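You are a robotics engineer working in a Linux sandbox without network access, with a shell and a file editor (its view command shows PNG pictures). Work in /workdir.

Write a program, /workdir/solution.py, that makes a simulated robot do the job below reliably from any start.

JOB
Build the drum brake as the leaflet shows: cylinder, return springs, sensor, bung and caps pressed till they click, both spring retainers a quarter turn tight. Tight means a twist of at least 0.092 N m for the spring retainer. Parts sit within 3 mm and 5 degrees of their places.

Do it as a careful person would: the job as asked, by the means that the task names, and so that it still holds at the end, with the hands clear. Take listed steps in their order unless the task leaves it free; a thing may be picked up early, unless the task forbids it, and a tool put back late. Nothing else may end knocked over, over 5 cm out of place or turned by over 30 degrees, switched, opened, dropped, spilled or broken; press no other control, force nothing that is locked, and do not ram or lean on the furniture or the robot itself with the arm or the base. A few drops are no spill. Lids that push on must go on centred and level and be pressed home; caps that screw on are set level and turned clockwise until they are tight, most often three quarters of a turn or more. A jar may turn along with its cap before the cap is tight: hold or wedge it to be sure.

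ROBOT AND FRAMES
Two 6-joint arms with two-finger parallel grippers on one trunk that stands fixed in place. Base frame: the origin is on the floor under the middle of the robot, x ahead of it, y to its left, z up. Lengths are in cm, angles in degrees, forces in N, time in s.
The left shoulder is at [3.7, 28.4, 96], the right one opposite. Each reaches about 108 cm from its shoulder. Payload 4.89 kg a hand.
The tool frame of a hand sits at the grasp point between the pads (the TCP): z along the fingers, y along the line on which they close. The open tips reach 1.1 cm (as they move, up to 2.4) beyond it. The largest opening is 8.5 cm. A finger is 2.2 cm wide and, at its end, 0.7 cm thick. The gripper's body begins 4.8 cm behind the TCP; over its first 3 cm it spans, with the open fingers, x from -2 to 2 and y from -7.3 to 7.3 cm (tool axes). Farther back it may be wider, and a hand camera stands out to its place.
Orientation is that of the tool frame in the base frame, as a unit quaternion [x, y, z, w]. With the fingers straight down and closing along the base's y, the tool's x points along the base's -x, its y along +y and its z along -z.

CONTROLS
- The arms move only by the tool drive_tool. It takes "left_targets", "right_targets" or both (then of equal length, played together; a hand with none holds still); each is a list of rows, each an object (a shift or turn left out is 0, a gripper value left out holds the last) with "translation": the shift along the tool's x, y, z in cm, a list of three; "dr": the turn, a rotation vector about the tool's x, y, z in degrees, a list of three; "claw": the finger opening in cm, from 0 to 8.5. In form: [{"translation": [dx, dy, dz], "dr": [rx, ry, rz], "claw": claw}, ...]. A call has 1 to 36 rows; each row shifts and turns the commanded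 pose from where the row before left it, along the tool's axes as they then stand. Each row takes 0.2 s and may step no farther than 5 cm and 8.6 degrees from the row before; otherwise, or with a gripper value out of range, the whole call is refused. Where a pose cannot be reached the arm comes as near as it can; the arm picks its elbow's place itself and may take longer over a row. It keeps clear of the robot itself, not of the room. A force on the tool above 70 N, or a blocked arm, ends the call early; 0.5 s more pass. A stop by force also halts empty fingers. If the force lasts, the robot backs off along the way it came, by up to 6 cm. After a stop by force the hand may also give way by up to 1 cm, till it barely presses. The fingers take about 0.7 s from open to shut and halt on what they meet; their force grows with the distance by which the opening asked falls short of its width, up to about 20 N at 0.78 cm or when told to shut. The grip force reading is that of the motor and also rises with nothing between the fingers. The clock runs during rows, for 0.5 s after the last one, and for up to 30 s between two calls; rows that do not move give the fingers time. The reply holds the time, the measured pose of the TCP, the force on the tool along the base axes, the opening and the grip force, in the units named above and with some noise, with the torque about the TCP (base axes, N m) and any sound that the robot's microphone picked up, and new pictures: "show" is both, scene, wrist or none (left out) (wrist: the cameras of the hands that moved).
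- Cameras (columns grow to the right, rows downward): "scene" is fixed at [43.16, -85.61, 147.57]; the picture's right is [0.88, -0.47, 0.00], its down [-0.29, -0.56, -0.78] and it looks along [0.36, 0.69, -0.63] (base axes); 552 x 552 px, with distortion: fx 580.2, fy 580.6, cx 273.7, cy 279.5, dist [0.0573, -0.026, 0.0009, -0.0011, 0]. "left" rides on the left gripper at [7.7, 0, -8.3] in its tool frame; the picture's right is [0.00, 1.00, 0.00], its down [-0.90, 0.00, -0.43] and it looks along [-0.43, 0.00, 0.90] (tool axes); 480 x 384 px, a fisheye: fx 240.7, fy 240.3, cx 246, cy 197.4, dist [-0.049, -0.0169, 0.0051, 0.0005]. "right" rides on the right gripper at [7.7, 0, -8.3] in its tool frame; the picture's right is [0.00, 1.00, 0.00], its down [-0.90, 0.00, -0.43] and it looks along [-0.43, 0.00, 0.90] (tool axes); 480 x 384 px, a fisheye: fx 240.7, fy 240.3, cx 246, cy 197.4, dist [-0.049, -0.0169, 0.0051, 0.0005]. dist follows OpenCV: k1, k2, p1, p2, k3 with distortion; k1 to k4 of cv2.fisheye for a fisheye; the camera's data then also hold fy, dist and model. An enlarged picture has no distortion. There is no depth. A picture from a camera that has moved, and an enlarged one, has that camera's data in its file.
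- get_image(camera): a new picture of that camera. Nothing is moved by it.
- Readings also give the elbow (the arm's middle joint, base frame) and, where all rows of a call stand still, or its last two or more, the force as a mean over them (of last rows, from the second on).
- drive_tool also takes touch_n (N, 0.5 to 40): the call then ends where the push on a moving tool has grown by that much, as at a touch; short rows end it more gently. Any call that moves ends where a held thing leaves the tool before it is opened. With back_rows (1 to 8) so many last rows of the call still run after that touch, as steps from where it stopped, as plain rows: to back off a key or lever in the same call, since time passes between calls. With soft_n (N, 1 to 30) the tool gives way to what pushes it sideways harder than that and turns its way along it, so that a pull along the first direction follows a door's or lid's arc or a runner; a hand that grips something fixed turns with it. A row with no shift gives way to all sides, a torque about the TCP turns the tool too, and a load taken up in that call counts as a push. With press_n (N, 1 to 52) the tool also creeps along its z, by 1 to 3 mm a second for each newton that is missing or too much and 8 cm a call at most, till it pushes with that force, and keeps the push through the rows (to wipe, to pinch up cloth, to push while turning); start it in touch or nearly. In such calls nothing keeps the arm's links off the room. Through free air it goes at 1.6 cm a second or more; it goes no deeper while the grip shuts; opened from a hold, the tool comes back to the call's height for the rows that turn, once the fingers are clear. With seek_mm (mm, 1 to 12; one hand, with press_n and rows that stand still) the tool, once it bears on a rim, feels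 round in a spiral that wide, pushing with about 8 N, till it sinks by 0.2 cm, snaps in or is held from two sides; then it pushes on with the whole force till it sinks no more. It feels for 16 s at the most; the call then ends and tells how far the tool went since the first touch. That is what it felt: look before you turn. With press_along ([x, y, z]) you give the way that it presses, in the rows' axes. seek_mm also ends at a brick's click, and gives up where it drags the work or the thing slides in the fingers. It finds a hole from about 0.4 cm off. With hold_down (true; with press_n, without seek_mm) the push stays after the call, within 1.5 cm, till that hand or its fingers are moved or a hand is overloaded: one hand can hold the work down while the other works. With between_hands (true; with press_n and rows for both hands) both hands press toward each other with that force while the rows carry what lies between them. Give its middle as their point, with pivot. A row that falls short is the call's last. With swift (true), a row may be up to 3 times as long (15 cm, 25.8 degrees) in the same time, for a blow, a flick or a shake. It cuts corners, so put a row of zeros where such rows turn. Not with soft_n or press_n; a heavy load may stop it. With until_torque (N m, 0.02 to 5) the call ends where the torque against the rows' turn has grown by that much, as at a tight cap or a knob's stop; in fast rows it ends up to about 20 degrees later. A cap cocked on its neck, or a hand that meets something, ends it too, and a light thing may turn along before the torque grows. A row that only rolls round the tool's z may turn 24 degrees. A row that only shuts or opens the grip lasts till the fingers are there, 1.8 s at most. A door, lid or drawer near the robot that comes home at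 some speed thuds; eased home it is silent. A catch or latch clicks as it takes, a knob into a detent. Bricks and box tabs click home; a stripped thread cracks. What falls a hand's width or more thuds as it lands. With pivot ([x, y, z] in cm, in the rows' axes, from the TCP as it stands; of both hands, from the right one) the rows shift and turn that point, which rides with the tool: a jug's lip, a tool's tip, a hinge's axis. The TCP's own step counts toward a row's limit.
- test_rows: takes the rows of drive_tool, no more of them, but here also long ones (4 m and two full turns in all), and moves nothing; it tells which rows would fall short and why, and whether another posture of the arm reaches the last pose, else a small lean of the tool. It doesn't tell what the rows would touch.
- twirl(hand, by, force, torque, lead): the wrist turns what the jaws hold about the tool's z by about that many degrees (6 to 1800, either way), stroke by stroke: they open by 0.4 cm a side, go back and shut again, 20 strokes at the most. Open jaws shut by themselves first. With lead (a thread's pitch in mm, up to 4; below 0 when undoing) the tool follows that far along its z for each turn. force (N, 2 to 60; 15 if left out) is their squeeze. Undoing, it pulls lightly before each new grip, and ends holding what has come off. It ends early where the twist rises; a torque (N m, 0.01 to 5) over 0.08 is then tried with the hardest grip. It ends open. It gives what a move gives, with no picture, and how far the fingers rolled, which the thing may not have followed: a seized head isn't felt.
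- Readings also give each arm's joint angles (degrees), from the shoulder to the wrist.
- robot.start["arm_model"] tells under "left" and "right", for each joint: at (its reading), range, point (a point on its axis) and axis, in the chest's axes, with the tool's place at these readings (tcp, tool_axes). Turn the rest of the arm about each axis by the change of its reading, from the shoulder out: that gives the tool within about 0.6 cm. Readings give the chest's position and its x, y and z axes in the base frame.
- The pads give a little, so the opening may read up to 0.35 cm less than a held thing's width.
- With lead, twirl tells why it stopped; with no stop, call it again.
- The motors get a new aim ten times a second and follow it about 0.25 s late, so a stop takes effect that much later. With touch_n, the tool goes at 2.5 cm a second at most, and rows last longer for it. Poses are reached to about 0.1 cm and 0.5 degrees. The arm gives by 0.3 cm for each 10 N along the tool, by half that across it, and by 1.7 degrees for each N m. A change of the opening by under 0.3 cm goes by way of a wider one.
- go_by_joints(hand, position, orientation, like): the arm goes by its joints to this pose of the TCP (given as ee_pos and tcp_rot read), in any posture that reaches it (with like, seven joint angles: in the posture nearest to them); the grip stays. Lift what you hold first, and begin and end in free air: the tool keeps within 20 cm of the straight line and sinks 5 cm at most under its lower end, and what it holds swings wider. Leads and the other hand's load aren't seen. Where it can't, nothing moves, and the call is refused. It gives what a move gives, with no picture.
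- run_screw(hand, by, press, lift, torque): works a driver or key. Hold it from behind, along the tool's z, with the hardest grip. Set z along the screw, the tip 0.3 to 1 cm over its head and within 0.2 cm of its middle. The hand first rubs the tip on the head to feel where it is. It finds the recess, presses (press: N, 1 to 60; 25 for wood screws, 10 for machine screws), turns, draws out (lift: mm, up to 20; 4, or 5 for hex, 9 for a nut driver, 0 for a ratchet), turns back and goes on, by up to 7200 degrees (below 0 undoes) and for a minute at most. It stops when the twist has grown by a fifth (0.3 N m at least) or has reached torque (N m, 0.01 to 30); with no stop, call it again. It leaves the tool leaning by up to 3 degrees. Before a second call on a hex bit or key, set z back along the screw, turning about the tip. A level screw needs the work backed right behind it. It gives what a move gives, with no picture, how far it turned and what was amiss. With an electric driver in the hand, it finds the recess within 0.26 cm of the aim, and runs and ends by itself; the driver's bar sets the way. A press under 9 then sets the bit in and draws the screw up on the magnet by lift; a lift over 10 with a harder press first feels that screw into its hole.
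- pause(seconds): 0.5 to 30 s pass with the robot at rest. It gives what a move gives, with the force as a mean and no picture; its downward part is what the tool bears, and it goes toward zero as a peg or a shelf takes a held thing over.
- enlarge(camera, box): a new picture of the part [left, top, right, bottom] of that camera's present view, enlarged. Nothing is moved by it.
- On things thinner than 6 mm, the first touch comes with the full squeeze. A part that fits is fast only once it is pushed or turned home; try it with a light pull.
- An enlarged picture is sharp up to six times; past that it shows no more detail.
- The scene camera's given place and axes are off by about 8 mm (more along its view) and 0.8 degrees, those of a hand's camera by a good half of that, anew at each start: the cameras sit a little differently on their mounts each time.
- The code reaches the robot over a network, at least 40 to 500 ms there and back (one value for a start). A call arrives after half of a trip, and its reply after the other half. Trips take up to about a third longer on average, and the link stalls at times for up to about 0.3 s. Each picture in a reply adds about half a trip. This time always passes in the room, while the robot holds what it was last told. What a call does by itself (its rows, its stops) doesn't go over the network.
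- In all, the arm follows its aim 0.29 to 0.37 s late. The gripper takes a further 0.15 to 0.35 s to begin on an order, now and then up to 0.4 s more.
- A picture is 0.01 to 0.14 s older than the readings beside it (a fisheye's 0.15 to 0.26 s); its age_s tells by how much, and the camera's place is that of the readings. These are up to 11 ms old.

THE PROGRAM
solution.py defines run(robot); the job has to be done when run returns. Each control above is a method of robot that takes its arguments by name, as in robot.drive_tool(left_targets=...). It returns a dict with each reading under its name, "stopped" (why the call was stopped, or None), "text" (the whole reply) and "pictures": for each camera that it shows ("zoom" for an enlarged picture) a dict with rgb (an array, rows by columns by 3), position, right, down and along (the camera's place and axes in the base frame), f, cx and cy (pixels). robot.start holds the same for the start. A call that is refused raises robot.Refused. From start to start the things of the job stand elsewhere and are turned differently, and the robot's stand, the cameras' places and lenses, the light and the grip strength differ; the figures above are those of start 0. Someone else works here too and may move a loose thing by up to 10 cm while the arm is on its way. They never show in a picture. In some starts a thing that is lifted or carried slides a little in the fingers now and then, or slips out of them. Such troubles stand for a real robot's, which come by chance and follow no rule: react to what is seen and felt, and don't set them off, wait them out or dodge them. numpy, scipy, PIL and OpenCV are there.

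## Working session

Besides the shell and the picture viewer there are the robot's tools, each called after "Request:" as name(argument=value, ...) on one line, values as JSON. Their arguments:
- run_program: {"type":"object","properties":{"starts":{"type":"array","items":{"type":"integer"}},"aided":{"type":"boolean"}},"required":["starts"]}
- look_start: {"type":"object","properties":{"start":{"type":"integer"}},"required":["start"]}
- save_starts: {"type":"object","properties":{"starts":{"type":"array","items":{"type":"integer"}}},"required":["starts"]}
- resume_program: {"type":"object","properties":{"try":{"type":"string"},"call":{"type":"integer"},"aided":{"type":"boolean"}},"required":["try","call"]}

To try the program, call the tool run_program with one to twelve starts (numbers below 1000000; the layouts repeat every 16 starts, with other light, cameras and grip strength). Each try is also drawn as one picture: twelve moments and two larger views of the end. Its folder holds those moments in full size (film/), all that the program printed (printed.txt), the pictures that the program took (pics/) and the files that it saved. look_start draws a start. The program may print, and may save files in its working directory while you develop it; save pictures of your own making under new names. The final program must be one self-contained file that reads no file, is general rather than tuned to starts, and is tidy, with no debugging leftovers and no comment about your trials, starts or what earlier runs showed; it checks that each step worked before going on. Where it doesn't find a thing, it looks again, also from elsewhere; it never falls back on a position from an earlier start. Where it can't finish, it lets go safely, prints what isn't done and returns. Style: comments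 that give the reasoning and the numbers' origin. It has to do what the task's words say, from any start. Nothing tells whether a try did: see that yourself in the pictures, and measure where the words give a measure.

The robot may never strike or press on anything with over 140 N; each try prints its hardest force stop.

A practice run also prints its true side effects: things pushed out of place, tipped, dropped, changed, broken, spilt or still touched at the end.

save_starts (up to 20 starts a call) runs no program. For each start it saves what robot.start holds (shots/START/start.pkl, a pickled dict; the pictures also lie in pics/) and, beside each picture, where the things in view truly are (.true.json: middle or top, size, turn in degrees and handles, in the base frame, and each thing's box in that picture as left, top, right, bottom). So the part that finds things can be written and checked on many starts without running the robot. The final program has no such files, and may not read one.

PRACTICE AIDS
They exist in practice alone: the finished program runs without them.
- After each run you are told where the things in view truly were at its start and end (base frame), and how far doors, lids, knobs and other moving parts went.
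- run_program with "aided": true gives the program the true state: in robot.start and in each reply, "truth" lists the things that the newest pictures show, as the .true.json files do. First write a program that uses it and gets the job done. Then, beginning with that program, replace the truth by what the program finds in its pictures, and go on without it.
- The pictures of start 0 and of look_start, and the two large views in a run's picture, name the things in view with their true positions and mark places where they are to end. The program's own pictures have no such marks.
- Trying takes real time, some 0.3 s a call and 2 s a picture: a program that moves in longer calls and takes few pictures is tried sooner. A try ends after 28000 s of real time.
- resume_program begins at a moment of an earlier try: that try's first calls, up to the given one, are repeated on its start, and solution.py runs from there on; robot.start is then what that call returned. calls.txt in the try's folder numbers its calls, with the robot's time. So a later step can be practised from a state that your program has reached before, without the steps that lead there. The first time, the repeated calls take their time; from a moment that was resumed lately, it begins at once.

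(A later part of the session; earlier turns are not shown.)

```bash
cd /workdir && cat src/a_base.py src/e_arm.py
```

```text
"""Builds the drum brake of the leaflet with two arms and their hand cameras.

Lengths are in cm, angles in degrees, forces in N. Shapes and seats were measured in enlarged
pictures of the parts; where anything lies is found anew at every start, by fitting these
shapes to the edges in the pictures.
"""
import contextlib
import functools
import itertools
import operator
import re

import cv2
import numpy as np
from scipy import ndimage
from scipy.optimize import least_squares, linprog
from scipy.spatial.distance import cdist
from scipy.spatial.transform import Rotation

X, Y, Z = np.eye(3)


class Trouble(Exception):
    """A step did not work out; the message says what was seen or felt."""


class Missing(Exception):
    """A part is nowhere to be seen, from wherever one looks."""


def first(choices, otherwise):
    for choice in choices:
        return choice
    raise Trouble(otherwise)


# ---------------------------------------------------------------------------- geometry

def norm(v):
    return np.linalg.norm(v, axis=-1)


def dot(a, b):
    return (a * b).sum(-1)


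def unit(v):
    v = np.asarray(v, float)
    return v / np.maximum(norm(v), 1e-12)[..., None]


def turn(axis, degrees):
    return cv2.Rodrigues(unit(axis) * np.radians(degrees))[0]


def rotvec(R):
    return Rotation.from_matrix(R).as_rotvec(degrees=True)


def from_rotvec(v):
    return turn(v, norm(v))


def angle(a, b):
    return np.degrees(np.arccos(np.clip(dot(unit(a), unit(b)), -1, 1)))


def heading(v):
    return np.degrees(np.arctan2(v[..., 1], v[..., 0]))


def bearing(degrees):
    """Level unit vectors with these headings."""
    a = np.radians(degrees)
    return np.stack([np.cos(a), np.sin(a), np.zeros_like(a)], -1)


def swing(a, b):
    """The least rotation that takes direction a to direction b."""
    axis = np.cross(a, b)
    if norm(axis) < 1e-9:
        axis = np.cross(a, X if abs(unit(a)[0]) < 0.9 else Y)
    return turn(axis, angle(a, b))


def frame(y, z):
    """Right-handed axes with this z, and y as near to the given one as can be."""
    x = unit(np.cross(y, z))
    return np.stack(np.broadcast_arrays(x, np.cross(unit(z), x), unit(z)), -1)


def cheapest(costs):
    """The indices of the finite costs, one array for each axis, the lowest cost first."""
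    return np.unravel_index(np.argsort(costs, None, kind='stable')[:np.isfinite(costs).sum()], np.shape(costs))


class Pose:
    """A rigid motion, or a stack of them: call it on points, chain it with @."""

    def __init__(self, p=(0, 0, 0), R=np.eye(3)):
        self.p, self.R = np.array(p, float), np.array(R, float)

    def __call__(self, points):
        points = np.asarray(points)
        return points @ self.R.swapaxes(-1, -2) + (self.p[..., None, :] if points.ndim > 1 else self.p)

    def __matmul__(self, other):
        return Pose(self(other.p), self.R @ other.R)

    def __getitem__(self, index):
        return Pose(self.p[index], self.R[index])

    def batches(self):
        """A long stack, a few poses at a time, to spare the memory."""
        return (self[i:i + 100] for i in range(0, len(self.p), 100))

    @property
    def z(self):
        return self.R[..., 2]

    @property
    def inv(self):
        back = self.R.swapaxes(-1, -2)
        return Pose(-dot(back, self.p[..., None, :]), back)

    def shifted(self, by):
        return Pose(self.p + by, self.R)

    def advanced(self, length):
        return self.shifted(length * self.z)

    def turned(self, R, about):
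        return Pose(R @ (self.p - about) + about, R @ self.R)

    def toward(self, other, share):
        return Pose(self.p + share * (other.p - self.p),
                    self.R @ from_rotvec(share * rotvec(self.R.T @ other.R)))

    def gap(self, other):
        """Distance and angle to another pose."""
        return norm(other.p - self.p), norm(rotvec(self.R.T @ other.R))


def stacked(poses):
    """One flat stack out of poses, or of stacks of them."""
    return Pose(np.vstack([pose.p for pose in poses]), np.vstack([pose.R.reshape(-1, 3, 3) for pose in poses]))


# ---------------------------------------------------------------------------- the arms

class Relief:
    """The height of everything on the bench over a millimetre grid."""

    LOW, SHAPE = np.array([30, -90]), (1100, 1800)

    def __init__(self, heights):
        self.maps = {0: heights}  # by the margin that is kept round things; in hundredths of a cm

    @classmethod
    def level(cls, height):
        return cls(np.full(cls.SHAPE, round(100 * height), np.int16))

    def cells(self, points):
        return tuple(np.clip((points[..., i] - self.LOW[i]) * 10, 0, self.SHAPE[i] - 1).astype(int) for i in (0, 1))

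    def plus(self, things):
        heights = self.maps[0].copy()
        for body, pose in things:
            points = pose(body.shell)
            np.maximum.at(heights, self.cells(points), (100 * points[:, 2]).astype(np.int16))
        return Relief(heights)

    def height(self, points, margin=0.1):
        cells = round(10 * margin)
        if cells not in self.maps:
            square = int(0.42 * cells)  # squares and crosses add up to an octagon
            grown = cv2.dilate(self.maps[0], np.ones((2 * square + 1,) * 2, np.uint8))
            cross = cv2.getStructuringElement(cv2.MORPH_CROSS, (3, 3))
            self.maps[cells] = cv2.dilate(grown, cross, iterations=cells - square)
        return self.maps[cells][self.cells(points)] / 100

    def gap(self, points, margin):
        """How far the points could sink before one comes down within the margin of something."""
        return (points[..., 2] - self.height(points, margin)).min(-1)

    def gaps(self, poses, points, margin):
        """The same for each of a long stack of poses."""
        return np.concatenate([[]] + [self.gap(some(points), margin) for some in poses.batches()])


class Hollows(Relief):
    """A relief and, on it, things by their true shapes, so that there is room under them. It is much slower."""

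    def __init__(self, relief, things):
        super().__init__(relief.maps[0])
        self.things = things

    def gap(self, points, margin):
        nearest = np.min([body.distance(at.inv(points)).min(-1) for body, at in self.things], 0)
        return np.minimum(super().gap(points, margin), nearest - margin / 2 - 0.05)


DOWN = turn(Y, 180)
WIDE_OPEN = 8.5
REACH = 80.6  # upper arm and forearm make 81.7; a stretched arm is unsteady
ROLL = 168    # the last joint turns 175 degrees either way
TILT = 75     # a hand that leans more sideways brings two wrist joints into line
PARKED = 56   # how far to its side a hand waits; the other arm stays 24 cm short of that


class Ears:
    """What the microphone tells of the catches: they snap as they take, and pop as they let go."""

    def __init__(self):
        self.holding = 0      # how many catches hold
        self.clicked = False  # whether that of the part in work does
        self.popped = None    # where the hand was when one last let go

    def listen(self, reply, place):
        for sound in re.findall('snap|pop', reply.get('heard') or ''):
            self.clicked = sound == 'snap'
            self.holding += 1 if self.clicked else -1
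            if not self.clicked:
                self.popped = place


class Arm:
    """One arm with its gripper and camera. Link lengths are those of robot.start['arm_model']."""

    def __init__(self, robot, name, ears):
        self.robot, self.name, self.ears = robot, name, ears
        self.side = 1 if name == 'left' else -1
        self.base = np.array([6, 42 * self.side, 96])
        self.home = Pose([58, PARKED * self.side, 104], DOWN)
        self.other = self.cast = None
        self.part = self.hold = self.width = None  # what the hand holds, its pose in the tool's frame, its width there
        self.read(robot.start)
        self.lens = robot.start['pictures'][name]
        self.mount = self.pose.inv @ Pose(self.lens['position'], frame(self.lens['down'], self.lens['along']))

    def read(self, reply):
        position, rotation, self.force, self.torque, self.opening = (
            np.array(reply[f'{self.name}_{key}'])
            for key in ('ee_pos', 'tcp_rot', 'wrist_force', 'torque', 'gripper_width'))
        self.pose = Pose(position, Rotation.from_quat(rotation).as_matrix())

    def call(self, control, **arguments):
        """Use one of the robot's controls, and listen meanwhile."""
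        try:
            reply = control(**arguments)
        except self.robot.Refused as refusal:
            raise Trouble(f'a call was refused: {refusal}') from refusal
        self.ears.listen(reply, self.pose.p)
        return reply

    @property
    def hand(self):
        return hand_at(round(float(self.opening), 1))

    def wrist(self, p, z):
        """Where the wrist is, the way of the link that leads to it, and the end of the forearm."""
        wrist = p - 24.2 * z
        out = wrist - self.base
        across = bearing(heading(out) + self.side * np.degrees(np.arcsin(13.4 / np.maximum(norm(out[..., :2]), 14))) + 90)
        link = unit(np.cross(z, across))
        return wrist, link, wrist - 10 * link + 13.4 * self.side * across

    def posture(self, tool):
        """How far the arm stretches and the last joint rolls to bring the tool there."""
        _, link, end = self.wrist(tool.p, tool.z)
        return norm(end - self.base), np.degrees(np.arctan2(dot(tool.R[..., 1], link), -dot(tool.R[..., 0], link)))

    def reaches(self, tool):
        stretch, roll = self.posture(tool)
        return (stretch < REACH) & (stretch > 28) & (abs(roll) < ROLL) & (angle(tool.z, -Z) < TILT)

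    def within_reach(self, tool):
        """The pose, drawn back toward the shoulder if the arm would have to stretch."""
        while self.posture(tool)[0] > REACH - 1:
            tool = tool.shifted(-unit((tool.p - self.base) * (1, 1, 0)))
        return tool

    def rolled(self, p, z, roll):
        """The tool's pose with the last joint at this angle."""
        link = self.wrist(p, z)[1]
        roll = np.radians(roll)[..., None]
        return Pose(p, frame(np.sin(roll) * link - np.cos(roll) * np.cross(z, link), z))

    def joints(self, tool):
        """The middles of the three wrist joints; their housings stay within 7 cm of them."""
        wrist, link, end = self.wrist(tool.p, tool.z)
        return np.stack([wrist, wrist - 10 * link, end], -2)

    def strain(self, tool, relief):
        """A cost for working near the arm's limits; infinite beyond them, or with the wrist too close to something."""
        (stretch, roll), joints = self.posture(tool), self.joints(tool)
        across = np.maximum((-self.side * joints[..., 1]).max(-1), -self.side * tool.p[..., 1])
        possible = self.reaches(tool) & self.reaches(tool.shifted(4 * Z)) & (relief.gap(joints, 7) > 8) & (across < PARKED - 24)
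        cost = 0.2 * np.maximum(stretch - 78, 0) + 0.5 * (roll / ROLL) ** 4 + 0.04 * np.maximum(across - 10, 0)
        return np.where(possible, cost, np.inf)

    def room(self, tool, other_tool=None):
        """The distance left to the other arm, both taken as chains of balls."""
        middles = [(0, 0, 0), (0, 0, -7), (8, 0, -10), (0, 0, -16)]
        radii = np.array([4, 7.5, 3.5, 5.5, 7, 7, 7])
        mine, its = (np.concatenate([pose(middles), arm.joints(pose)], -2)
                     for arm, pose in ((self, tool), (self.other, other_tool or self.other.pose)))
        return (norm(mine[..., None, :] - its) - radii[:, None] - radii).min((-1, -2))

    def headroom(self, tool, relief):
        """How far the hand and its load could sink, with a wide berth round everything."""
        points = [self.hand.corners, hand_at(WIDE_OPEN).corners, self.hand.rest]
        if self.part:
            points.append(self.hold(thinned(self.part.body.skin, 300)))
        return np.minimum(relief.gap(tool(np.vstack(points)), 2), relief.gap(self.joints(tool), 7) - 7)

    def drive(self, poses, claw=None, rest=0, **options):
        """Go through these poses, a row each, and stand still for some more."""
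        steps = [a.inv @ b for a, b in zip([self.pose, *poses], poses)]
        rows = [{'translation': s.p.tolist(), 'dr': rotvec(s.R).tolist()} for s in steps] + [{} for _ in range(rest)]
        if claw is not None:
            rows[0]['claw'] = float(claw)
        for calls_left in range(-(-len(rows) // 36), 0, -1):
            count = len(rows) // calls_left
            reply = self.call(self.robot.drive_tool, **{f'{self.name}_targets': rows[:count]}, **options)
            rows = rows[count:]
            self.read(reply)
            self.other.read(reply)
            for arm in (self, self.other):
                if arm.part:
                    arm.part.pose = arm.pose @ arm.hold
                    if arm.opening < 0.15:
                        raise Trouble('it slipped out of the fingers')
            if reply['stopped']:
                break
        return reply

    def move(self, *goals, pace=4.8, **options):
        """Go straight from goal to goal, by at most pace cm a row."""
        poses = []
        for a, b in zip([self.pose, *goals], goals):
            length, degrees = a.gap(b)
            count = int(max(length / pace, degrees / 8.4)) + 1
            poses += [a.toward(b, (i + 1) / count) for i in range(count)]
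        return self.drive(poses, **options)

    def pushing(self, way, force):
        """The options that make a call keep up this push."""
        return {'press_n': force, 'press_along': (way @ self.pose.R).tolist()}

    def press(self, way, force, rows=3, **options):
        return self.drive([], rest=rows, **self.pushing(way, force), **options)

    def take(self, part, width):
        """Shut the jaws on a part; the pads give, so the opening may read 0.35 cm less than its width."""
        self.drive([], claw=0, rest=2)
        self.part, self.hold, self.width = part, self.pose.inv @ part.pose, width
        if not max(width - 0.45, 0.15) < self.opening < width + 0.4:
            raise Trouble(f'the jaws shut to {self.opening:.1f} cm instead of {width:.1f}')

    def let_go(self, opening):
        self.part = None
        self.drive([], claw=min(opening, WIDE_OPEN), rest=2)

    def settle(self, goal, within=0.06, free=np.zeros(3)):
        """Correct until the tool is there, except along the free way. The joints move in steps of about 1 mm."""
        for attempt in range(8):
            off = goal.p - self.pose.p
            if norm(off - free * (off @ free)) < within + 0.005 * attempt and self.pose.gap(goal)[1] < 0.5:
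                return
            self.move(goal)

    def route(self, goal, relief):
        """Poses that lead to the goal, no higher than needed and without passing the last joint's stop."""
        first, last = self.posture(self.pose)[1], self.posture(goal)[1]
        swivel = np.hypot(last - first, angle(self.pose.z, goal.z)) + 0.7 * norm(goal.p - self.pose.p)
        share = np.linspace(0, 1, int(max(norm(goal.p - self.pose.p) / 3.5, swivel / 7.8)) + 2)[:, None]
        path = self.rolled(self.pose.p + share * (goal.p - self.pose.p),
                           unit(self.pose.z + share * (goal.z - self.pose.z)), first + share[:, 0] * (last - first))
        if self.part:  # a load is carried low, so that it does not fall far if it slips
            path.p[:, 2] = min(self.pose.p[2], goal.p[2])
        needed = ndimage.maximum_filter1d(path.p[:, 2] - self.headroom(path, relief) + 1.5, 3)
        heights = np.maximum(path.p[:, 2], needed)
        path.p[:, 2] = np.minimum(np.maximum.accumulate(heights), np.maximum.accumulate(heights[::-1])[::-1])
        for _ in range(2):  # up there the arm reaches less far
            beyond = np.maximum(self.posture(path)[0] - REACH, 0)
            path.p -= beyond[:, None] * unit((path.p - self.base) * (1, 1, 0))
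        return path

    def hindered(self, goal, relief, other_tool=None):
        """Whether the other arm is in the way to the goal."""
        here, between, there = (self.room(tool, other_tool).min() for tool in (self.pose, self.route(goal, relief), goal))
        return between < min(4, here - 0.5, there - 0.5) or there < 1

    def travel(self, goal, relief, **options):
        if self.hindered(goal, relief):
            if self.other.part:
                raise Trouble("the arms are in each other's way")
            self.other.park(relief)
        reply = self.move(*self.route(goal, relief), goal, pace=2 if self.part else 4.8, **options)
        if reply['stopped'] or self.pose.gap(goal)[0] > 1.5: log(reply['text'], goal.p, goal.R, self.other.pose.R)  # DEBUG
        if reply['stopped'] or self.pose.gap(goal)[0] > 1.5:
            raise Trouble(f'the {self.name} arm did not arrive: {reply["stopped"] or "it fell short"}')

    def park(self, relief):
        if self.pose.gap(self.home)[0] > 2:
            self.move(*self.route(self.home, relief), self.home)

    def look(self, points):
        """An enlarged picture that just takes in these points; 80 px is the least box that adds detail."""
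        eye = self.pose @ self.mount
        pixels = View(self.lens, eye).project(points)
        size = np.array(self.lens['rgb'].shape[1::-1])
        half = np.clip(np.ptp(pixels, axis=0).max(), 80, 330) / 2
        middle = np.clip((pixels.min(0) + pixels.max(0)) / 2, half, size - half)
        reply = self.call(self.robot.enlarge, camera=self.name, box=np.r_[middle - half, middle + half].tolist())
        view = View(reply['pictures']['zoom'], eye)
        view.tool, view.cast = self.pose, self.cast
        view.screens = [(arm.hand.body, arm.pose) for arm in (self, self.other)]
        return view

    def aimed(self, target, distance, sight, spin, off):
        """Tool poses whose camera sees the target along this line, so many degrees toward the fingers."""
        inward = frame(bearing(spin), sight) @ turn(Y, off)
        return Pose(target - distance * sight - inward @ self.mount.p, inward)


def sight_line(azimuth, elevation):
    dip = np.radians(elevation)[..., None]
    return np.cos(dip) * bearing(azimuth) - np.sin(dip) * Z


def ball(middle, radius):
    return middle + radius * unit(lattice(*[(-1, 0, 1)] * 3))
```

```bash
cd /workdir && cat src/c_toparts.py src/j_eyes.py
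```

```text
# ---------------------------------------------------------------------------- the parts

class Grip:
    """Two opposite faces of a part, width apart across the closing way, that the pads meet along the line from a to b."""

    def __init__(self, a, b, closing, width, cost=0.0):
        self.a, self.b, self.closing = np.array(a, float), np.array(b, float), unit(closing)
        self.width, self.cost = width, cost


class Kind:
    """A kind of part. It goes into a seat against its own z, and is guided over the last depth cm.

    ups are the directions, in its own frame, that can point up when it lies on a level.
    """

    def __init__(self, name, body, seats, depth, grips, ups, flip=None, tint=None, clicks=False):
        self.name, self.body, self.seats, self.depth, self.grips = name, body, seats, depth, grips
        self.rests, self.tint, self.clicks = [swing(up, Z) for up in ups], tint, clicks
        self.round = len(body.solids) == 1
        self.bar = body.high[0] > 5 * body.high[1]
        # the turns that leave the part looking the same
        spins = [Pose(R=turn(Z, a)) for a in range(0, 360, 15 if self.round else 360)]
        self.turns = spins + ([] if flip is None else [s @ Pose().turned(turn(flip, 180), body.centre) for s in spins])

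    def balance(self):
        middle = self.body.core.mean(0)
        return middle * Z if self.round else middle

    def lying(self, rest):
        """The pose of the part on the level z = 0, with its middle over the origin."""
        return Pose(-np.r_[(rest @ self.body.centre)[:2], (self.body.skin @ rest[2]).min()], rest)

    def oddness(self, pose):
        """What is taken off a score where the part would not lie the usual way up. Round bars lie anyhow."""
        tilt = angle(np.array([same.R for same in self.turns]) @ self.rests[0][2], pose.R[2]).min()
        return 0.0 if self.bar else np.interp(tilt, (8, 25), (0, 0.1))

    def like(self, pose, other):
        """Of the poses that look like this one, the nearest to the other."""
        best = min((pose @ t for t in self.turns), key=lambda same: same.gap(other)[1])
        return Pose(best.p, swing(other.z, best.z) @ other.R) if self.round else best

    def offset(self, pose, other):
        """How far a part's middle is from where the other pose has it, and by how much it is turned."""
        return norm(pose(self.body.centre) - other(self.body.centre)), self.like(pose, other).gap(other)[1]

    def alike(self, pose, other, length, degrees):
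        return norm(pose(self.body.centre) - other(self.body.centre)) < length and self.offset(pose, other)[1] < degrees


def turned_kind(name, profile, seats, depth, bands, ups, **more):
    """A round part. It is gripped across one of its bands or, where there is no room for that, from end to end."""
    body = Body([Turned(profile)])
    grips = [Grip((0, 0, low), (0, 0, high), Y, 2 * radius, *cost) for low, high, radius, *cost in bands]
    grips.append(Grip(body.centre - 0.2 * X, body.centre + 0.2 * X, Z, body.high[2] - body.low[2], cost=4))
    return Kind(name, body, seats, depth, grips, ups, **more)


def round_grips(first, last, radius, height=0.0):
    """Grips from all sides of a round bar along x."""
    return [Grip((first, 0, height), (last, 0, height), turn(X, roll) @ Y, 2 * radius) for roll in range(0, 180, 15)]


def flat_grips(a, b, width):
    """Grips on a strip of the pawl or the lever: by its edges, the same for one that lies on its back, by its faces."""
    a, b = np.array([(*a, 1.03), (*b, 1.03)])
    across = np.cross(Z, b - a)
    return [Grip(a, b, across, width), Grip(a - 0.24 * Z, b - 0.24 * Z, across, width, cost=4), Grip(a, b, Z, 0.32)]


def boss_grips(*places):
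    """Grips from all sides of the bosses of a pawl or a lever that lies on its back."""
    return [Grip((*at, 0.05), (*at, 0.85), way, 1.6, cost=1) for at in places for way in bearing(np.arange(0, 180, 45))]


def shoe_grips(side):
    """From the web's inner edge across to the lining; or, where that edge is covered, on the rim alone."""
    grips = []
    for degrees in range(-58, 47, 4):
        out = bearing(degrees) * (side, 1, 1)
        grips += [Grip(9.05 * out + 1.2 * Z, 9.05 * out + 2.4 * Z, out, 4.7),
                  Grip(11.05 * out + 2.3 * Z, 11.05 * out + 3.5 * Z, out, 0.7, cost=3)]
    return grips


def both_sides(place, height):
    return [Pose((*mirrored(place, side), height)) for side in (-1, 1)]


def rolls(*degrees):
    return [turn(X, roll) @ Z for roll in degrees]


def shoe_kind(name, side, tint):
    return Kind(name, shoe_body(side), [Pose(PADS * Z)], 3.3, shoe_grips(side), [Z, -Z], tint=tint)


def spring_kind(tint, coil, hole):
    return Kind(f'{tint} return spring', spring_body(coil, hole[0]), [Pose((0, hole[1], WEB + 0.55))], 0.82,
                round_grips(-coil, coil, 0.52), rolls(80, 40, 130, 180), flip=Z, tint=tint, clicks=True)


CYLINDER = Kind('wheel cylinder', cylinder_body(), [Pose((*SLOT, -0.7))], 0.7,
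                round_grips(-2.6, 2.6, 1.35, 2.9) + [Grip((0, -1.2, 2.9), (0, 1.2, 2.9), X, 5.2, cost=1)],
                [Z, (0, 0.99, 0.16), X], flip=Z, clicks=True)
PISTON = turned_kind('piston', PISTON_PROFILE, [Pose((2.5 * s, SLOT[1], 2.18), turn(Y, 90 * s)) for s in (-1, 1)], 2.0,
                     [(0.11, 1.15, 1.3)], [(0.98, 0, 0.18), Z, -Z], tint='black')
BUNG = turned_kind('bung', BUNG_PROFILE, [Pose((*BUNG_HOLE, -0.69))], 0.69, [(1.1, 2.2, 0.65), (0.1, 0.69, 0.65, 2)],
                   [Z, (0.96, 0, -0.27), (0.85, 0, 0.52), -Z], clicks=True)
SENSOR = turned_kind('sensor', SENSOR_PROFILE, [Pose((*BOSS, 1.15 - 1.42))], 1.42, [(1.45, 3.05, 0.79)],
                     [Z, X, -Z], tint='orange', clicks=True)
SHOES = shoe_kind('blue shoe', 1, 'blue'), shoe_kind('silver shoe', -1, None)
STRUT = Kind('strut', strut_body(), [Pose((0, STRUT_PIN[1], WEB + 0.15))], 1.58, round_grips(-3.3, 5.4, 0.49),
             [up - 0.05 * X for up in rolls(0, 45, -45, 90)], flip=X, tint='yellow')
RED_SPRING, GREEN_SPRING = spring_kind('red', 4.8, RED_HOLE), spring_kind('green', 3.47, GREEN_HOLE)
HOLD_DOWN = turned_kind('hold-down spring', HOLD_DOWN_PROFILE, both_sides(HOLD_PIN, WEB), 2.93, [(0, 2.2, 0.72)],
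                        [Z, X], flip=X, tint='yellow')
RETAINER = turned_kind('spring retainer', RETAINER_PROFILE, both_sides(HOLD_PIN, WEB + 2.25), 0.68, [(0, 0.9, 0.97)],
                       [Z, X, -Z])
PAWL = Kind('pawl', pawl_body(), [Pose(WEB * Z)], 1.91,
            flat_grips((-7.2, 3.0), (-8.4, 4.8), 1.55) + flat_grips((-5.32, 1.46), (-3.55, 1.5), 0.83) + boss_grips((-8.4, 4.8)),
            [(-0.09, 0.16, 0.98), (-0.62, -0.79, 0), (0.82, 0.57, 0), -Z], tint='yellow')
LEVER = Kind('lever', lever_body(), [Pose(WEB * Z)], 1.91,
             flat_grips(CABLE_POST, (6.83, 1.1), 1.42) + flat_grips((6.83, 1.1), PIVOT_PIN, 1.42) + boss_grips(CABLE_POST, PIVOT_PIN),
             [Z, (0.86, -0.44, -0.26), (-0.87, 0.44, 0.22), -Z])
CAP = turned_kind('pivot cap', CAP_PROFILE, both_sides(PIVOT_PIN, WEB + 1.28)[::-1], 0.64, [(0, 0.9, 0.74)],
                  [Z, X, -Z], clicks=True)

# In the leaflet's order.
KINDS = [CYLINDER, PISTON, BUNG, SENSOR, *SHOES, STRUT, RED_SPRING, GREEN_SPRING, HOLD_DOWN, RETAINER, PAWL, LEVER, CAP]


# ---------------------------------------------------------------------------- looking

SIGHTS = sight_line(*lattice(range(0, 360, 20), (25, 38, 50, 62, 75)).T)
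SWEEP_SPAN = 14.5, 13


class Eyes:
    """Finds the parts with the hands' cameras: a sweep over the bench gives leads, close looks settle them."""

    def __init__(self, arms):
        self.arms = arms
        brake = locate_plate(arms)
        views, middles = self.sweep(brake, 0, Relief.level(brake.p[2] + 6))
        for arm, own in zip(arms, np.split(np.array(views), 2)):
            arm.cast = np.median([chroma(view.rgb[::9, ::9]) for view in own], (0, 1, 2))
            for view in own:
                view.cast = arm.cast
        beyond = [Chart(view, at, 24) for view, at in zip(views, middles) if norm(at - brake(25 * Y)) < 35]
        leaflet = find_leaflet(beyond, brake)
        if leaflet is None:
            raise Trouble("the leaflet's stand, which the hands have to keep clear of, was not found")
        self.bench = Bench(brake, leaflet)
        self.swept = views, middles

    def sweep(self, brake, slant, relief):
        """Views that cover the bench with a good overlap, and their middles."""
        views, middles = [], []
        for arm in self.arms:
            arm.other.park(relief)
            for ahead, aside in ((-9, 13), (19, 13), (19, 32), (19, 51), (-9, 51), (-9, 32)):
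                middles.append(brake((-aside * arm.side, ahead, BENCH + 1.3)))
                views.append(overview(arm, middles[-1], slant, relief))
        return views, middles

    def viewpoints(self, part, radius, earlier):
        """(arm, tool pose) with a free view of the part from another side than before, the best first."""
        middle, bench = part.middle, self.bench
        rays = part.pose(thinned(part.body.skin, 40))[:, None] - SIGHTS[:, None, None] * np.arange(0.5, 25, 0.5)[:, None]
        poor = (6 * (bench.relief.gap(rays, 0) < -0.1).mean(1) + abs(angle(SIGHTS, -Z) - 36) / 15
                + 3 * part.kind.bar * abs(SIGHTS @ part.pose.R[:, 0]))
        for view in earlier:
            poor += np.maximum(60 - angle(SIGHTS, middle - view.eye.p), 0) / 8
        sight, spin = lattice(range(len(SIGHTS)), range(0, 360, 30)).T
        choices, costs = [], []
        for arm, distance, off in itertools.product(self.arms, max(17, 2.3 * radius) * np.array([1, 1.3, 1.7]), (-10, 5, 21)):
            if abs(off - 5) + np.degrees(np.arcsin(radius / distance)) < 27:  # else the fingers are in the picture
                tools = arm.aimed(middle, distance, SIGHTS[sight], spin, off)
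                way = (norm(tools.p - arm.pose.p) / 30 + angle(tools.z, arm.pose.z) / 80 + (angle(tools.z, -Z) / 55) ** 4
                       + abs(arm.posture(tools)[1] - arm.posture(arm.pose)[1]) / 120)
                choices.append((arm, tools))
                costs.append(poor[sight] + distance / 7 + way + arm.strain(tools, bench.skyline))
        for i, j in zip(*cheapest(np.array(costs))):
            arm, tools = choices[i]
            if arm.headroom(tools[j], bench.skyline) > 1.5:
                yield arm, tools[j]

    def views_of(self, part, around):
        """Two views of where this part is thought to be, and of so many cm around it."""
        views, radius = [], part.body.radius + around
        while len(views) < 2:
            arm, tool = first(self.viewpoints(part, radius, views), 'there is no place from which to see it')
            if norm((arm.other.pose.p - part.middle)[:2]) < radius + 18:
                arm.other.park(self.bench.skyline)
            arm.travel(tool, self.bench.skyline, rest=2)
            views.append(arm.look(outline(part.body, part.pose, around)))
        return views

    def follow(self, lead):
        """The part that a close look shows at a lead, if any. The small round ones are easily taken for each other."""
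        bench, views = self.bench, self.views_of(lead, 1.8)
        kinds = [kind for kind in KINDS if kind is lead.kind or kind.round and lead.kind.round]
        rivals = bench.identify(kinds, views, [lead.middle] * 2, (1.5, 1.5), tries=6)
        rivals.append(bench.judged(lead.kind, lead.pose, views))
        top = max(part.score for part in rivals)
        best = {part.kind: part for part in sorted(rivals, key=SCORE) if part.kind is lead.kind or part.score > top - 0.15}
        part = max((bench.polished(part, views) for part in best.values()), key=SCORE)
        if sum(norm(part.middle - place) < 1 for place in bench.missed) > 2:  # perhaps it only looks like the part
            part.score = min(part.score, SURE - 0.03)
        return part

    def searches(self, kind, last):
        """Lists of leads: where it was last, round about there, and from ever new sweeps over the whole bench."""
        bench = self.bench
        if last:
            last.pose = last.pose.shifted(-max(bench.relief.gap(last.pose(last.body.skin), 0) - 0.2, 0) * Z)
            yield [last]
            arm = min(self.arms, key=lambda one: norm(one.base - last.middle))
            arm.other.park(bench.skyline)
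            # it may have fallen on the bench, on the plate or on the parts there
            middles = [np.r_[last.middle[:2], bench.level + height] for height in (1.3, 4, 6.5)]
            views = [overview(arm, middles[0], slant, bench.skyline) for slant in (7 * Y, -7 * Y)]
            yield bench.identify([kind], views * 3, np.repeat(middles, 2, 0), (13, 13))
        else:
            yield bench.identify([kind], *self.swept, SWEEP_SPAN)
        for slant in (-10 * X, 9 * Y, -9 * Y, -16 * X):
            self.swept = self.sweep(bench.brake, slant, bench.skyline)
            yield bench.identify([kind], *self.swept, SWEEP_SPAN, tries=30)

    def find(self, kind, last=None):
        """Find a loose part of this kind that is not yet known; last is where it was lost sight of."""
        bench, tried, seen = self.bench, [], []
        for searched, leads in enumerate(self.searches(kind, last), -bool(last)):
            for lead in sorted(leads, key=SCORE, reverse=True):
                if (lead is last or lead.score > 0.25) and not (
                        any(norm(lead.middle - other.middle) < 1.2 for other in tried)
                        or any(part.covers(lead.body, lead.pose, lead.middle + 40 * Z) for part in bench.parts)):
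                    part = self.follow(lead)
                    tried += [lead] * (lead is not last)
                    seen += [part] * (part.kind is kind)
                    if part.score > SURE:
                        bench.update(add=part)
                        if part.kind is kind:
                            return part
            # The longer nothing better turns up, the likelier it is that a doubtful find was right.
            part = max(seen, key=SCORE, default=None)
            if part and part.score > SURE - 0.04 * searched:
                bench.update(add=part)
                return part
        raise Missing(f'no {kind.name} was found')

    def take_stock(self):
        """Find all parts, the large ones first, so that the hands can keep clear of them."""
        for kind in sorted(KINDS, key=lambda one: -one.body.radius):
            with contextlib.suppress(Trouble, Missing):  # a hidden part is looked for again when its turn comes
                while len(self.bench.loose(kind)) < len(kind.seats):
                    self.find(kind)


def overview(arm, middle, slant, relief):
    """A view of 35 cm of the bench from 41 cm up; the hand leans a little, to reach farther."""
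    lean = turn(Y, -15) @ frame(-arm.side * X, -Z) @ turn(Y, 8)
    up = 41 * Z + slant
    lean = swing(Z, up) @ lean
    arm.travel(arm.within_reach(Pose(middle + up - lean @ arm.mount.p, lean)), relief, claw=WIDE_OPEN, rest=2)
    return arm.look(middle + lattice((-17.5, 17.5), (-17.5, 17.5), [0]))


def outline(body, pose, around):
    """Points that span a body and so many cm around it."""
    return ball(pose(thinned(body.skin, 200))[:, None], around).reshape(-1, 3)
```

```bash
cd /workdir && cat src/i_plans.py src/h_bench.py; ls; ls dev | head -80
```

```text
# ---------------------------------------------------------------------------- choosing grasps

SLACK = 0.5   # the least by which the jaws open wider than the part
AWAY = 12     # from so far back a hand goes straight along its fingers to get close to the other
CHANGE = 5.0  # the cost of setting a part down or handing it over; a hand that leans by 35 degrees costs 1


def leaning(tools):
    """The cost of a leaning hand; it may not lean so far that one finger has to get under the part."""
    tilt = angle(tools.z, -Z)
    return np.where((tilt < 62) & (abs(tools.R[..., 2, 1]) < 0.6), (tilt / 35) ** 2, np.inf)


def effort(tools, widths, relief, care):
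    """What it costs to have the opened hand at each of these poses; infinite where it does not fit.

    care is the cost of each millimetre by which the fingers come closer than two to something.
    """
    lean = leaning(tools)
    cost = np.full(len(lean), np.inf)
    for width in np.unique(widths):
        hand = hand_at(round(width + SLACK, 1))
        fit = np.flatnonzero((widths == width) & np.isfinite(lean))
        for points, around, under in ((hand.corners, 0, 0), (hand.rest, 0.9, 0.5), (hand.fingers, 0, 0)):
            fit = fit[relief.gaps(tools[fit], points, around) > under]
        cost[fit] = lean[fit]
        for around, under, more in ((0.5, 0.1, 0.7), (0.2, 0.1, care), (0.1, 0.05, care)):
            fit = fit[relief.gaps(tools[fit], hand.fingers, around) < under]
            cost[fit] += more
    return cost


def grasps_on(kind, grip):
    """Tool poses that put the pads on a grip's line, and their costs: a long bite near the balance holds best."""
    length, along, tip = norm(grip.b - grip.a), unit(grip.b - grip.a), tip_reach(grip.width)
    if length > 2.5:
        choices = np.linspace(0, 1, int(length / 0.8) | 1)[1:-1], [0], (0.25, 0.38, 0.6, 1.0)
    else:
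        choices = [0.5], np.linspace(-1.12, 1.12, 9) if kind not in SHOES else [0], (-0.2, 0.05, 0.25, 0.4, 0.6, 0.95)
    pitches = [90] if kind.round and grip.closing[2] else range(0, 360, 15)  # about its axis, all are the same
    share, aside, depth, pitch = lattice(*choices, np.radians(pitches)).T[..., None]
    if length > 2.5:  # on a thin bar, only the corner of a leaning pad can reach past the middle
        corner = (0.4 - PAD_HALF * abs(np.cos(pitch))) / np.maximum(abs(np.sin(pitch)), 0.1)
        depth = np.where(depth < 0.3, np.minimum(depth, corner), depth)
    R = frame(grip.closing, np.cos(pitch) * along + np.sin(pitch) * np.cross(grip.closing, along))
    middle = grip.a + share * length * along
    tools = Pose(middle - aside * R[..., 0] - (tip - depth) * R[..., 2], R)
    line = tools.inv(stations(grip.a, grip.b, 0.05))
    inside = np.minimum(PAD_HALF - abs(line[..., 0]), tip - line[..., 2])
    cover, bite = 0.05 * (inside > 0.05).sum(1), inside.max(1)
    good = np.flatnonzero((cover > min(0.4 * length, 0.6)) & (bite > 0.22) & ((length <= 2.5) | (abs(tools.z @ along) < 0.75)))
    skin = kind.body.skin
    wider = skin[abs((skin - grip.a) @ grip.closing) > grip.width / 2 + 0.05]
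    points = tools[good].inv(np.vstack([thinned(skin, 40), thinned(wider, 500)]))
    hands = [hand_at(round(grip.width + more, 1)).whole for more in (0.3, SLACK + 0.3)]
    good = good[np.all([hand.distance(points, 0.1).min(1) > 0.06 for hand in hands], 0)]
    lever = norm(np.cross(middle[good] - kind.balance, grip.closing)) + abs(aside[good, 0])
    return tools[good], grip.cost + 0.8 / np.minimum(cover[good], 2) + 0.4 / np.minimum(bite[good], 0.8) + 0.35 * lever


def all_ways(kind, pose, tools):
    """These grasps on a part at this pose, for every turn of it that looks the same."""
    return stacked([pose @ same @ tools for same in kind.turns])


def tip_height(tools, opening):
    x, y, z = abs(tools.R[..., 2, :]).T
    return tools.p[..., 2] - PAD_HALF * x - (opening / 2 + 0.7) * y - tip_reach(opening) * z


class Grasps:
    """Ways to hold a kind of part: tool poses in its frame, with their widths and costs.

    taking and leaving are the costs, by rest, turn and grasp, of taking the part from the bare
    bench and of leaving it there. It may be let go a few mm up, where a finger is in the way.
    """

    def __init__(self, kind, tools, widths, costs):
        self.tools, self.widths, self.costs = stacked(tools), np.hstack(widths), np.hstack(costs)
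        self.taking, self.leaving = np.zeros((2, len(kind.rests), len(kind.turns), len(self.costs)), np.float32)
        for (i, rest), (j, same) in itertools.product(enumerate(kind.rests), enumerate(kind.turns)):
            poses = kind.lying(rest) @ same @ self.tools
            fall = np.maximum(0.1 - tip_height(poses, self.widths + SLACK), 0)
            lean = np.where(poses(CAMERA_CORNERS)[..., 2].min(1) > 0.6, leaning(poses), np.inf)
            self.taking[i, j] = np.where(fall == 0, lean, np.inf)
            self.leaving[i, j] = np.where(fall < 0.8, lean + 3 * fall, np.inf)


@functools.lru_cache(maxsize=1)
def all_grasps(kind):
    flips = [Pose()] if kind.round else [Pose(), Pose(R=turn(Z, 180))]
    return Grasps(kind, *zip(*[(tools @ flip, np.full(len(costs), grip.width), costs)
                               for grip in kind.grips for tools, costs in [grasps_on(kind, grip)] for flip in flips]))


def side_by_side(givers, takers):
    """Which pairs of grasps on one part are likely to leave each other room, at the fingertips and at the palms."""
    tips, palms = (cdist(givers.advanced(length).p, takers.advanced(length).p) for length in (2.4, -6))
    return (abs(givers.z @ takers.z.T + 0.3) < 0.5) & (tips > 3.2) & (palms > 12.6)


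class Plan:
    """What it costs to bring a part from any grasp to its seat, with changes of grasp on the way if need be."""

    def __init__(self, kind, seat, arms, bench):
        self.kind, self.seat, self.arms, self.bench = kind, seat, arms, bench
        self.grasps = grasps = all_grasps(kind)
        seating, taking, leaving = self.seating(grasps)[1].min(1), grasps.taking.min(1), grasps.leaving.min(1)
        self.value = grasps.costs + seating  # by arm and grasp
        for _ in range(3):
            self.onward = CHANGE + (taking + self.value.min(0)).min(1)  # by rest
            by_bench = (leaving + self.onward[:, None]).min(0)
            by_hand = [self.handing(value) for value in self.value[::-1]]
            self.value = grasps.costs + np.minimum(np.minimum(seating, by_bench), by_hand)

    def handing(self, value):
        """For each grasp, the cost of going on by the other hand, whose grasps have this value."""
        tools = self.grasps.tools
        takers = cheapest(value)[0]
        takers = takers[np.unique(np.c_[3 * tools.z, tools.advanced(2).p / 1.5][takers].round(), axis=0, return_index=True)[1]]
        cost = np.full(len(value), np.inf)
        for some in np.array_split(takers, 1 + len(takers) // 30):
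            cost = np.minimum(cost, np.where(side_by_side(tools, tools[some]), value[some], np.inf).min(1, initial=np.inf))
        return CHANGE + cost

    def efforts(self, tools, widths, care=CHANGE, space=None):
        """By arm and pose."""
        cost = effort(tools, np.resize(widths, len(tools.p)), space or self.bench.relief, care)
        fit = np.isfinite(cost)
        costs = np.tile(cost, (2, 1))
        for arm, own in zip(self.arms, costs):
            own[fit] += arm.strain(tools[fit], self.bench.relief)
        return costs

    def seating(self, grasps, care=CHANGE):
        """The tool's poses at the seat, and their costs by arm, turn and grasp."""
        goals = all_ways(self.kind, self.seat, grasps.tools)
        costs = 1.5 * self.efforts(goals, grasps.widths, care).reshape(2, len(self.kind.turns), -1)
        if self.kind is RETAINER:  # the last joint does the twisting, by up to 122 degrees
            costs[..., (angle(grasps.tools.z, -Z) > 8) | (norm(grasps.tools.p[:, :2]) > 0.5)] = np.inf
            costs[np.abs([arm.posture(goals)[1] for arm in self.arms]).reshape(costs.shape) > ROLL - 122] += 1
        if self.kind is PISTON:  # wrist and camera keep to their side, as the other hand steadies the cylinder
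            crowding = self.seat.inv(goals([(-5.5, 0, -8.3), (10, 0, -8.3)]))[..., 2].min(1) < -1.5 + care / 5
            costs[:, crowding.reshape(costs.shape[1:])] = costs[int(self.seat.z @ Y > 0)] = np.inf
        return goals, costs

    def pick_ups(self, pose):
        """(arm, tool pose, width, the part's pose once gripped) for a part that lies so, the best first.

        Where there is no plain way, the part is taken askew, and the jaws turn it as they shut; or the fingers reach in under something.
        """
        square, widths = all_ways(self.kind, pose, self.grasps.tools), self.grasps.widths
        for space, askew in itertools.product((self.bench.relief, self.bench.hollows()), (0, 20, -20, 40, -40, 55, -55)):
            tools = Pose(square.advanced(2).p, turn(Z, askew) @ square.R).advanced(-2)
            costs = self.efforts(tools, widths, space=space) + np.tile(self.value, len(self.kind.turns))
            for arm, i in itertools.islice(zip(*cheapest(costs)), 400):
                gripped = tools[i] @ square[i].inv @ pose
                if not askew or space.gap(gripped(self.kind.body.skin), 0.2) > -0.25:
                    yield self.arms[arm], tools[i], widths[i % len(widths)], gripped

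    def pushes(self):
        """(arm, tool pose) with the shut fingertips on top of the seated part, the best first."""
        azimuth, elevation, spin = lattice(range(0, 360, 30), (89, 75, 62), range(0, 360, 30)).T
        axes = frame(bearing(spin), sight_line(azimuth, elevation))
        tools = Pose(self.seat(self.kind.body.high * Z) - tip_reach(0) * axes[..., 2], axes)
        return ((self.arms[arm], tools[i]) for arm, i in zip(*cheapest(self.efforts(tools.shifted(0.6 * Z), 0))))

    def next_step(self, arm, width):
        """What is best done with the part as this arm holds it now, and where."""
        held, own = Grasps(self.kind, [arm.hold.inv], [width], [0]), self.arms.index(arm)
        goals, seating = self.seating(held, care=0.4)
        seating = seating[own, :, 0]
        leaving = held.leaving[..., 0] + self.onward[:, None]
        handing = CHANGE + np.where(side_by_side(held.tools, self.grasps.tools)[0], self.value[1 - own], np.inf)
        steps = [(seating.min(), 'seat', [goals[seating.argmin()]]), (handing.min(), 'hand over', self.meetings(arm, handing))]
        steps += [(costs.min(), 'set down', self.spots(arm, width, rest, self.kind.turns[costs.argmin()]))
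                  for rest, costs in enumerate(leaving)]
        steps.sort(key=operator.itemgetter(0))
        return first(((step, where) for cost, step, places in steps if cost < np.inf for where in places),
                     'it lies badly in the fingers')

    def spots(self, arm, width, rest, same):
        """Tool poses that leave the part at a free place on the bench, from where it can be taken in a better way."""
        bench, grasps, lying = self.bench, self.grasps, self.kind.lying(self.kind.rests[rest])
        tool = lying @ same @ arm.hold.inv
        tool = tool.shifted(max(0.16 - tip_height(tool, width + SLACK), 0) * Z)
        costs = self.value[:, None] + grasps.taking[rest]
        taker, again, grasp = np.unravel_index(costs.argmin(), costs.shape)
        x, y, z, yaw = lattice(np.arange(-56, 57, 2), np.arange(BENCH_FRONT + 5, 14, 2), [BENCH], np.arange(0, 360, 30)).T
        places = Pose(bench.brake(np.c_[x, y, z]), frame(bearing(yaw), Z))
        footprint = lying(thinned(self.kind.body.skin, 60))
        free = np.flatnonzero(bench.relief.gaps(places, footprint, 1.5) > -0.1)
        places, y = places[free], y[free]
        edge = (places(footprint)[..., 0] - bench.brake.p[0] - BENCH_FRONT).min(1)
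        costs = (self.efforts(places @ tool, width)[self.arms.index(arm)]
                 + self.efforts(places @ (lying @ self.kind.turns[again] @ grasps.tools[grasp]), grasps.widths[grasp])[taker]
                 + norm(places.p - bench.brake.p) / 30 + (bench.relief.gaps(places, footprint, 3.5) < -0.1)
                 + np.where(edge > 2, 8 / np.maximum(edge, 2), np.inf))
        yield from (places[i] @ tool for i in cheapest(costs)[0])

    def meetings(self, giver, costs):
        """(giver's pose, taker's grasp, width) for a hand-over, with both hands leaning alike toward each other."""
        taker, held, skyline = giver.other, giver.hold.inv, self.bench.skyline
        for i in cheapest(costs)[0][:300]:
            grasp, width = self.grasps.tools[i], self.grasps.widths[i]
            hand, relative = hand_at(round(width + 1.6, 1)), giver.hold @ grasp
            points = np.vstack([relative.advanced(-back)(np.vstack([hand.fingers, hand.rest])) for back in (0, 2)])
            if giver.hand.whole.distance(points).min() < 0.3:
                continue
            x, y, z, yaw, lean = lattice(range(-20, 21, 10), (-10, -4), (12, 16, 20), range(-40, 41, 20), (-20, 0, 20)).T
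            across = bearing(yaw + 90 * giver.side)
            axes = frame(across, np.tan(np.radians(lean))[:, None] * np.cross(across, Z) - Z)
            givers = Pose(self.bench.brake(np.c_[x, y, z]), axes @ frame(grasp.z - held.z, grasp.z + held.z).T @ held.R)
            takers = givers @ relative
            ease = giver.strain(givers, skyline) + taker.strain(takers, skyline) + z / 8 + abs(lean) / 20 + abs(x) / 100
            for j in cheapest(np.where(taker.reaches(takers.advanced(-AWAY)), ease, np.inf))[0][:100]:
                if (min(giver.headroom(givers[j], skyline), taker.headroom(takers[j], skyline)) > 1.5
                        and giver.room(givers[j]) > 5 and taker.room(takers[j].advanced(-AWAY), givers[j]) > 2
                        and not giver.hindered(givers[j], skyline)
                        and not taker.hindered(takers[j].advanced(-AWAY), skyline, givers[j])):
                    yield givers[j], grasp, width


# ---------------------------------------------------------------------------- what lies where

SURE = 0.52  # true parts score 0.55 to 0.9
LOOSE, RESTING = (1, 1, 0.5, 12, 12, 30), (1, 1, 0.005, 0.05, 0.05, 30)  # how far a fit may move a part
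SCORE = operator.attrgetter('score')


class Part:
    def __init__(self, kind, pose, score):
        self.kind, self.body, self.pose, self.score = kind, kind.body, pose, score
        self.seated = False

    @property
    def middle(self):
        return self.pose(self.body.centre)

    def covers(self, body, pose, eye):
        """Whether, seen from the eye, most of that body lies within this loose part's outline."""
        if self.seated or norm(pose(body.centre) - self.middle) > self.body.radius + 3:
            return False
        points, eye = (self.pose.inv @ pose)(body.core[:40]), self.pose.inv(eye)
        rays = points[:, None] + np.arange(-3, 3, 0.2)[:, None] * unit(eye - points)[:, None]
        return (self.body.distance(rays, 0.2).min(1) < 0.1).mean() > 0.5


class Bench:
    """All that is known about the things on the bench."""

    def __init__(self, brake, leaflet):
        self.brake, self.leaflet, self.parts = brake, leaflet, []
        self.missed = []  # where the part in work seemed to be, but could not be taken up
        self.level = brake.p[2] + BENCH
        self.fixed = [(PLATE, brake), (TRAYS, brake)]
        self.floor = Relief.level(self.level).plus([(TRAYS, brake), (LEAFLET, leaflet)])
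        self.ground = self.floor.plus([(PLATE, brake)])
        # for travelling: a loose part that has not been found yet may lie anywhere
        self.skyline = Relief.level(self.level + 5).plus([(LEAFLET, leaflet), (BRAKE_TOP, brake)])
        self.relief = self.ground

    def update(self, add=None, remove=None):
        self.parts = [part for part in [*self.parts, add] if part not in (None, remove)]
        self.relief = self.ground.plus(self.things())
        if add and (add.pose(add.body.skin)[:, 2] > self.skyline.height(add.pose(add.body.skin), 0) + 0.5).any():
            self.skyline = self.skyline.plus([(add.body, add.pose)])

    def things(self):
        return [(part.body, part.pose) for part in self.parts]

    def hollows(self):
        return Hollows(self.floor, [(PLATE, self.brake)] + self.things())

    def loose(self, kind):
        return [part for part in self.parts if part.kind is kind and not part.seated]

    def off_limits(self, points, eye):
        """Which points are beyond the bench's edges, or behind the leaflet as seen from the eye."""
        x, y, _ = np.moveaxis(self.brake.inv(points), -1, 0)
        out = (y < BENCH_FRONT - 5) | (abs(x) > BENCH_HALF + 3)
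        local, eye = self.leaflet.inv(points), self.leaflet.inv(eye)
        normal = LEAFLET_SLOPE @ Z
        on_face = eye + (local - eye) * (eye @ normal / ((eye - local) @ normal))[..., None]
        for spot in (local, on_face):
            out |= (abs(spot[..., 0]) < LEAFLET_HALF + 1) & (spot[..., 1] > -0.8)
        return out

    def lowered(self, kind, pose, eye, relief):
        """The pose moved along the line of sight until the part lies level on what is under it; and leaning, if it may."""
        body = kind.body
        sight = pose(body.centre) - eye
        if (norm((pose(body.core[:100]) - self.brake.p)[:, :2]) < PLATE_RADIUS).mean() < 0.85:
            relief = self.floor  # it may reach in under the plate
        for _ in range(2):
            support = np.median(relief.height(pose(body.core[:200]), 0))
            pose = pose.shifted(sight * (support - pose(body.skin)[:, 2].min()) / sight[2])
        points, balance = pose(body.core[:400]), pose(kind.balance)
        if body.radius < 3 or np.ptp(relief.height(points, 0)) < 0.3:
            return [pose]
        # the lowest that its weight can get, by a lift and two small tilts, with no point under the ground
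        lift, *slope = linprog(X, -np.c_[np.ones(len(points)), (points - balance)[:, :2]], points[:, 2] - relief.height(points, 0),
                               bounds=[(None, None), (-0.4, 0.4), (-0.4, 0.4)]).x
        if kind.bar:
            slope = pose.R[:2, 0] * (pose.R[:2, 0] @ slope)
        return [pose, pose.turned(swing(Z, Z - np.r_[slope, 0]), balance).shifted(sight * lift / sight[2])]

    def judged(self, kind, pose, views, cap=1.0, give=LOOSE, reaches=(0.6, 0.3, 0.15)):
        """The part fitted to the views, scored by its edges, its colour, and by whether it neither floats nor sinks in."""
        body = kind.body
        things = self.fixed + [(part.body, part.pose) for part in self.parts
                               if norm(part.middle - pose(body.centre)) < part.body.radius + body.radius + 5]
        fit = Fit(body, pose, views, reaches, things, (pose, np.eye(3), give), most=int(90 + 20 * body.radius))
        points = fit.pose(thinned(body.skin, 500))
        gap = min(points[:, 2].min() - self.level, *(other.distance(at.inv(points)).min() for other, at in things))
        overlap = sum((other.distance(at.inv(fit.pose(body.core[:200])), 0.0) < -0.05).mean() for other, at in things)
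        overlap += any(norm(fit.pose(body.centre) - self.brake((*at, TRAY + 0.3))) < 0.6 for at in SOCKETS)  # they look like caps
        tint = max(view.tint_match(kind, fit.pose) for view in views)
        score = ((0.7 * fit.score + 0.3 * fit.weakest) * (0.6 + 0.4 * tint) * min(1, 0.5 + fit.seen)
                 - 0.3 * max(abs(gap) - 0.15, 0) - overlap)
        return Part(kind, fit.pose, min(score - kind.oddness(fit.pose), cap))

    def polished(self, part, views):
        """The best fit that can be got to from this one."""
        for _ in range(3):
            part, *rivals = (self.judged(part.kind, pose, views, reaches=(0.5, 0.25, 0.12))
                             for pose in variants(part.kind, part.pose))
            best = max(rivals, key=SCORE)
            if best.score < part.score + 0.02:
                break
            part = best
        part = self.judged(part.kind, right_way_round(part.kind, part.pose, views), views, reaches=(0.15, 0.08))
        if part.kind.round:  # so simple a shape may fit by chance, but then it leaves other edges unexplained
            part.score += 0.3 * (np.mean([view.explained(part.kind, part.pose) for view in views]) - 0.8)
        else:
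            part.score += part.kind.oddness(part.pose)
        return part

    def identify(self, kinds, views, middles, span, tries=20):
        """What may be parts of these kinds, besides the known ones, within the span of the views' middles."""
        guesses = {kind: [] for kind in kinds}
        half = max(span) + 1.3 * max(kind.body.radius for kind in kinds) + 1
        for view, middle in zip(views, middles):
            chart = Chart(view, middle, half, self.fixed + self.things(), self.off_limits)
            for kind in kinds:
                matches = list(chart.guesses(kind, span))
                if matches:
                    tint = view.tint_match(kind, stacked([pose for _, pose in matches]))
                    guesses[kind] += [(score * (0.6 + 0.4 * t), pose, view) for (score, pose), t in zip(matches, tint)]
        relief, found = self.ground.plus([(part.body, part.pose) for part in self.parts if part.seated]), []
        for kind in kinds:
            tried = []
            for likeness, pose, view in sorted(guesses[kind], key=lambda guess: -guess[0]):
                if len(tried) < tries and not any(part.covers(kind.body, pose, view.eye.p) for part in self.parts):
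                    poses = self.lowered(kind, pose, view.eye.p, relief)
                    if not any(kind.alike(poses[0], other, 0.7, 25) for other in tried):
                        tried.append(poses[0])
                        middle = poses[0](kind.body.centre)
                        near = sorted((v for v in set(views) if v is view or v.shows(middle, 15)), key=lambda v: norm(v.eye.p - middle))
                        found += [self.judged(kind, pose, near[:3], likeness + 0.05, give) for pose in poses for give in (LOOSE, RESTING)]
        return found
build
dev
dv
lg
pics
runs
shots
sm
solution.py
src
start0
__pycache__
ba0.py
cal.pkl
cal0.py
cal2.pkl
cam.py
capcases.py
chk.py
close.pkl
det16.pkl
det17.pkl
det19.pkl
det21.pkl
det23.pkl
det28.pkl
det29.pkl
det30.pkl
dv.py
e_close.py
e_leads.py
fit1.py
fit2.py
fit3.py
fit4.py
hook.py
mc.py
mc0.txt
mc1.txt
med.npy
mv.py
sheet.py
solution_041.py
src_024
src_031
src_038
src_040
src_041
start0.pkl
start100.pkl
start101.pkl
start102.pkl
start103.pkl
start104.pkl
start105.pkl
start106.pkl
start107.pkl
start108.pkl
start33.pkl
start34.pkl
start35.pkl
start36.pkl
start37.pkl
start38.pkl
start39.pkl
start40.pkl
start41.pkl
start42.pkl
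start43.pkl
start44.pkl
start45.pkl
start46.pkl
start47.pkl
start48.pkl
start49.pkl
start50.pkl
start51.pkl
start52.pkl
start53.pkl
start54.pkl
start55.pkl
start56.pkl
start57.pkl
start58.pkl
start59.pkl
start60.pkl
start61.pkl
start62.pkl
start63.pkl
start64.pkl
start65.pkl
```

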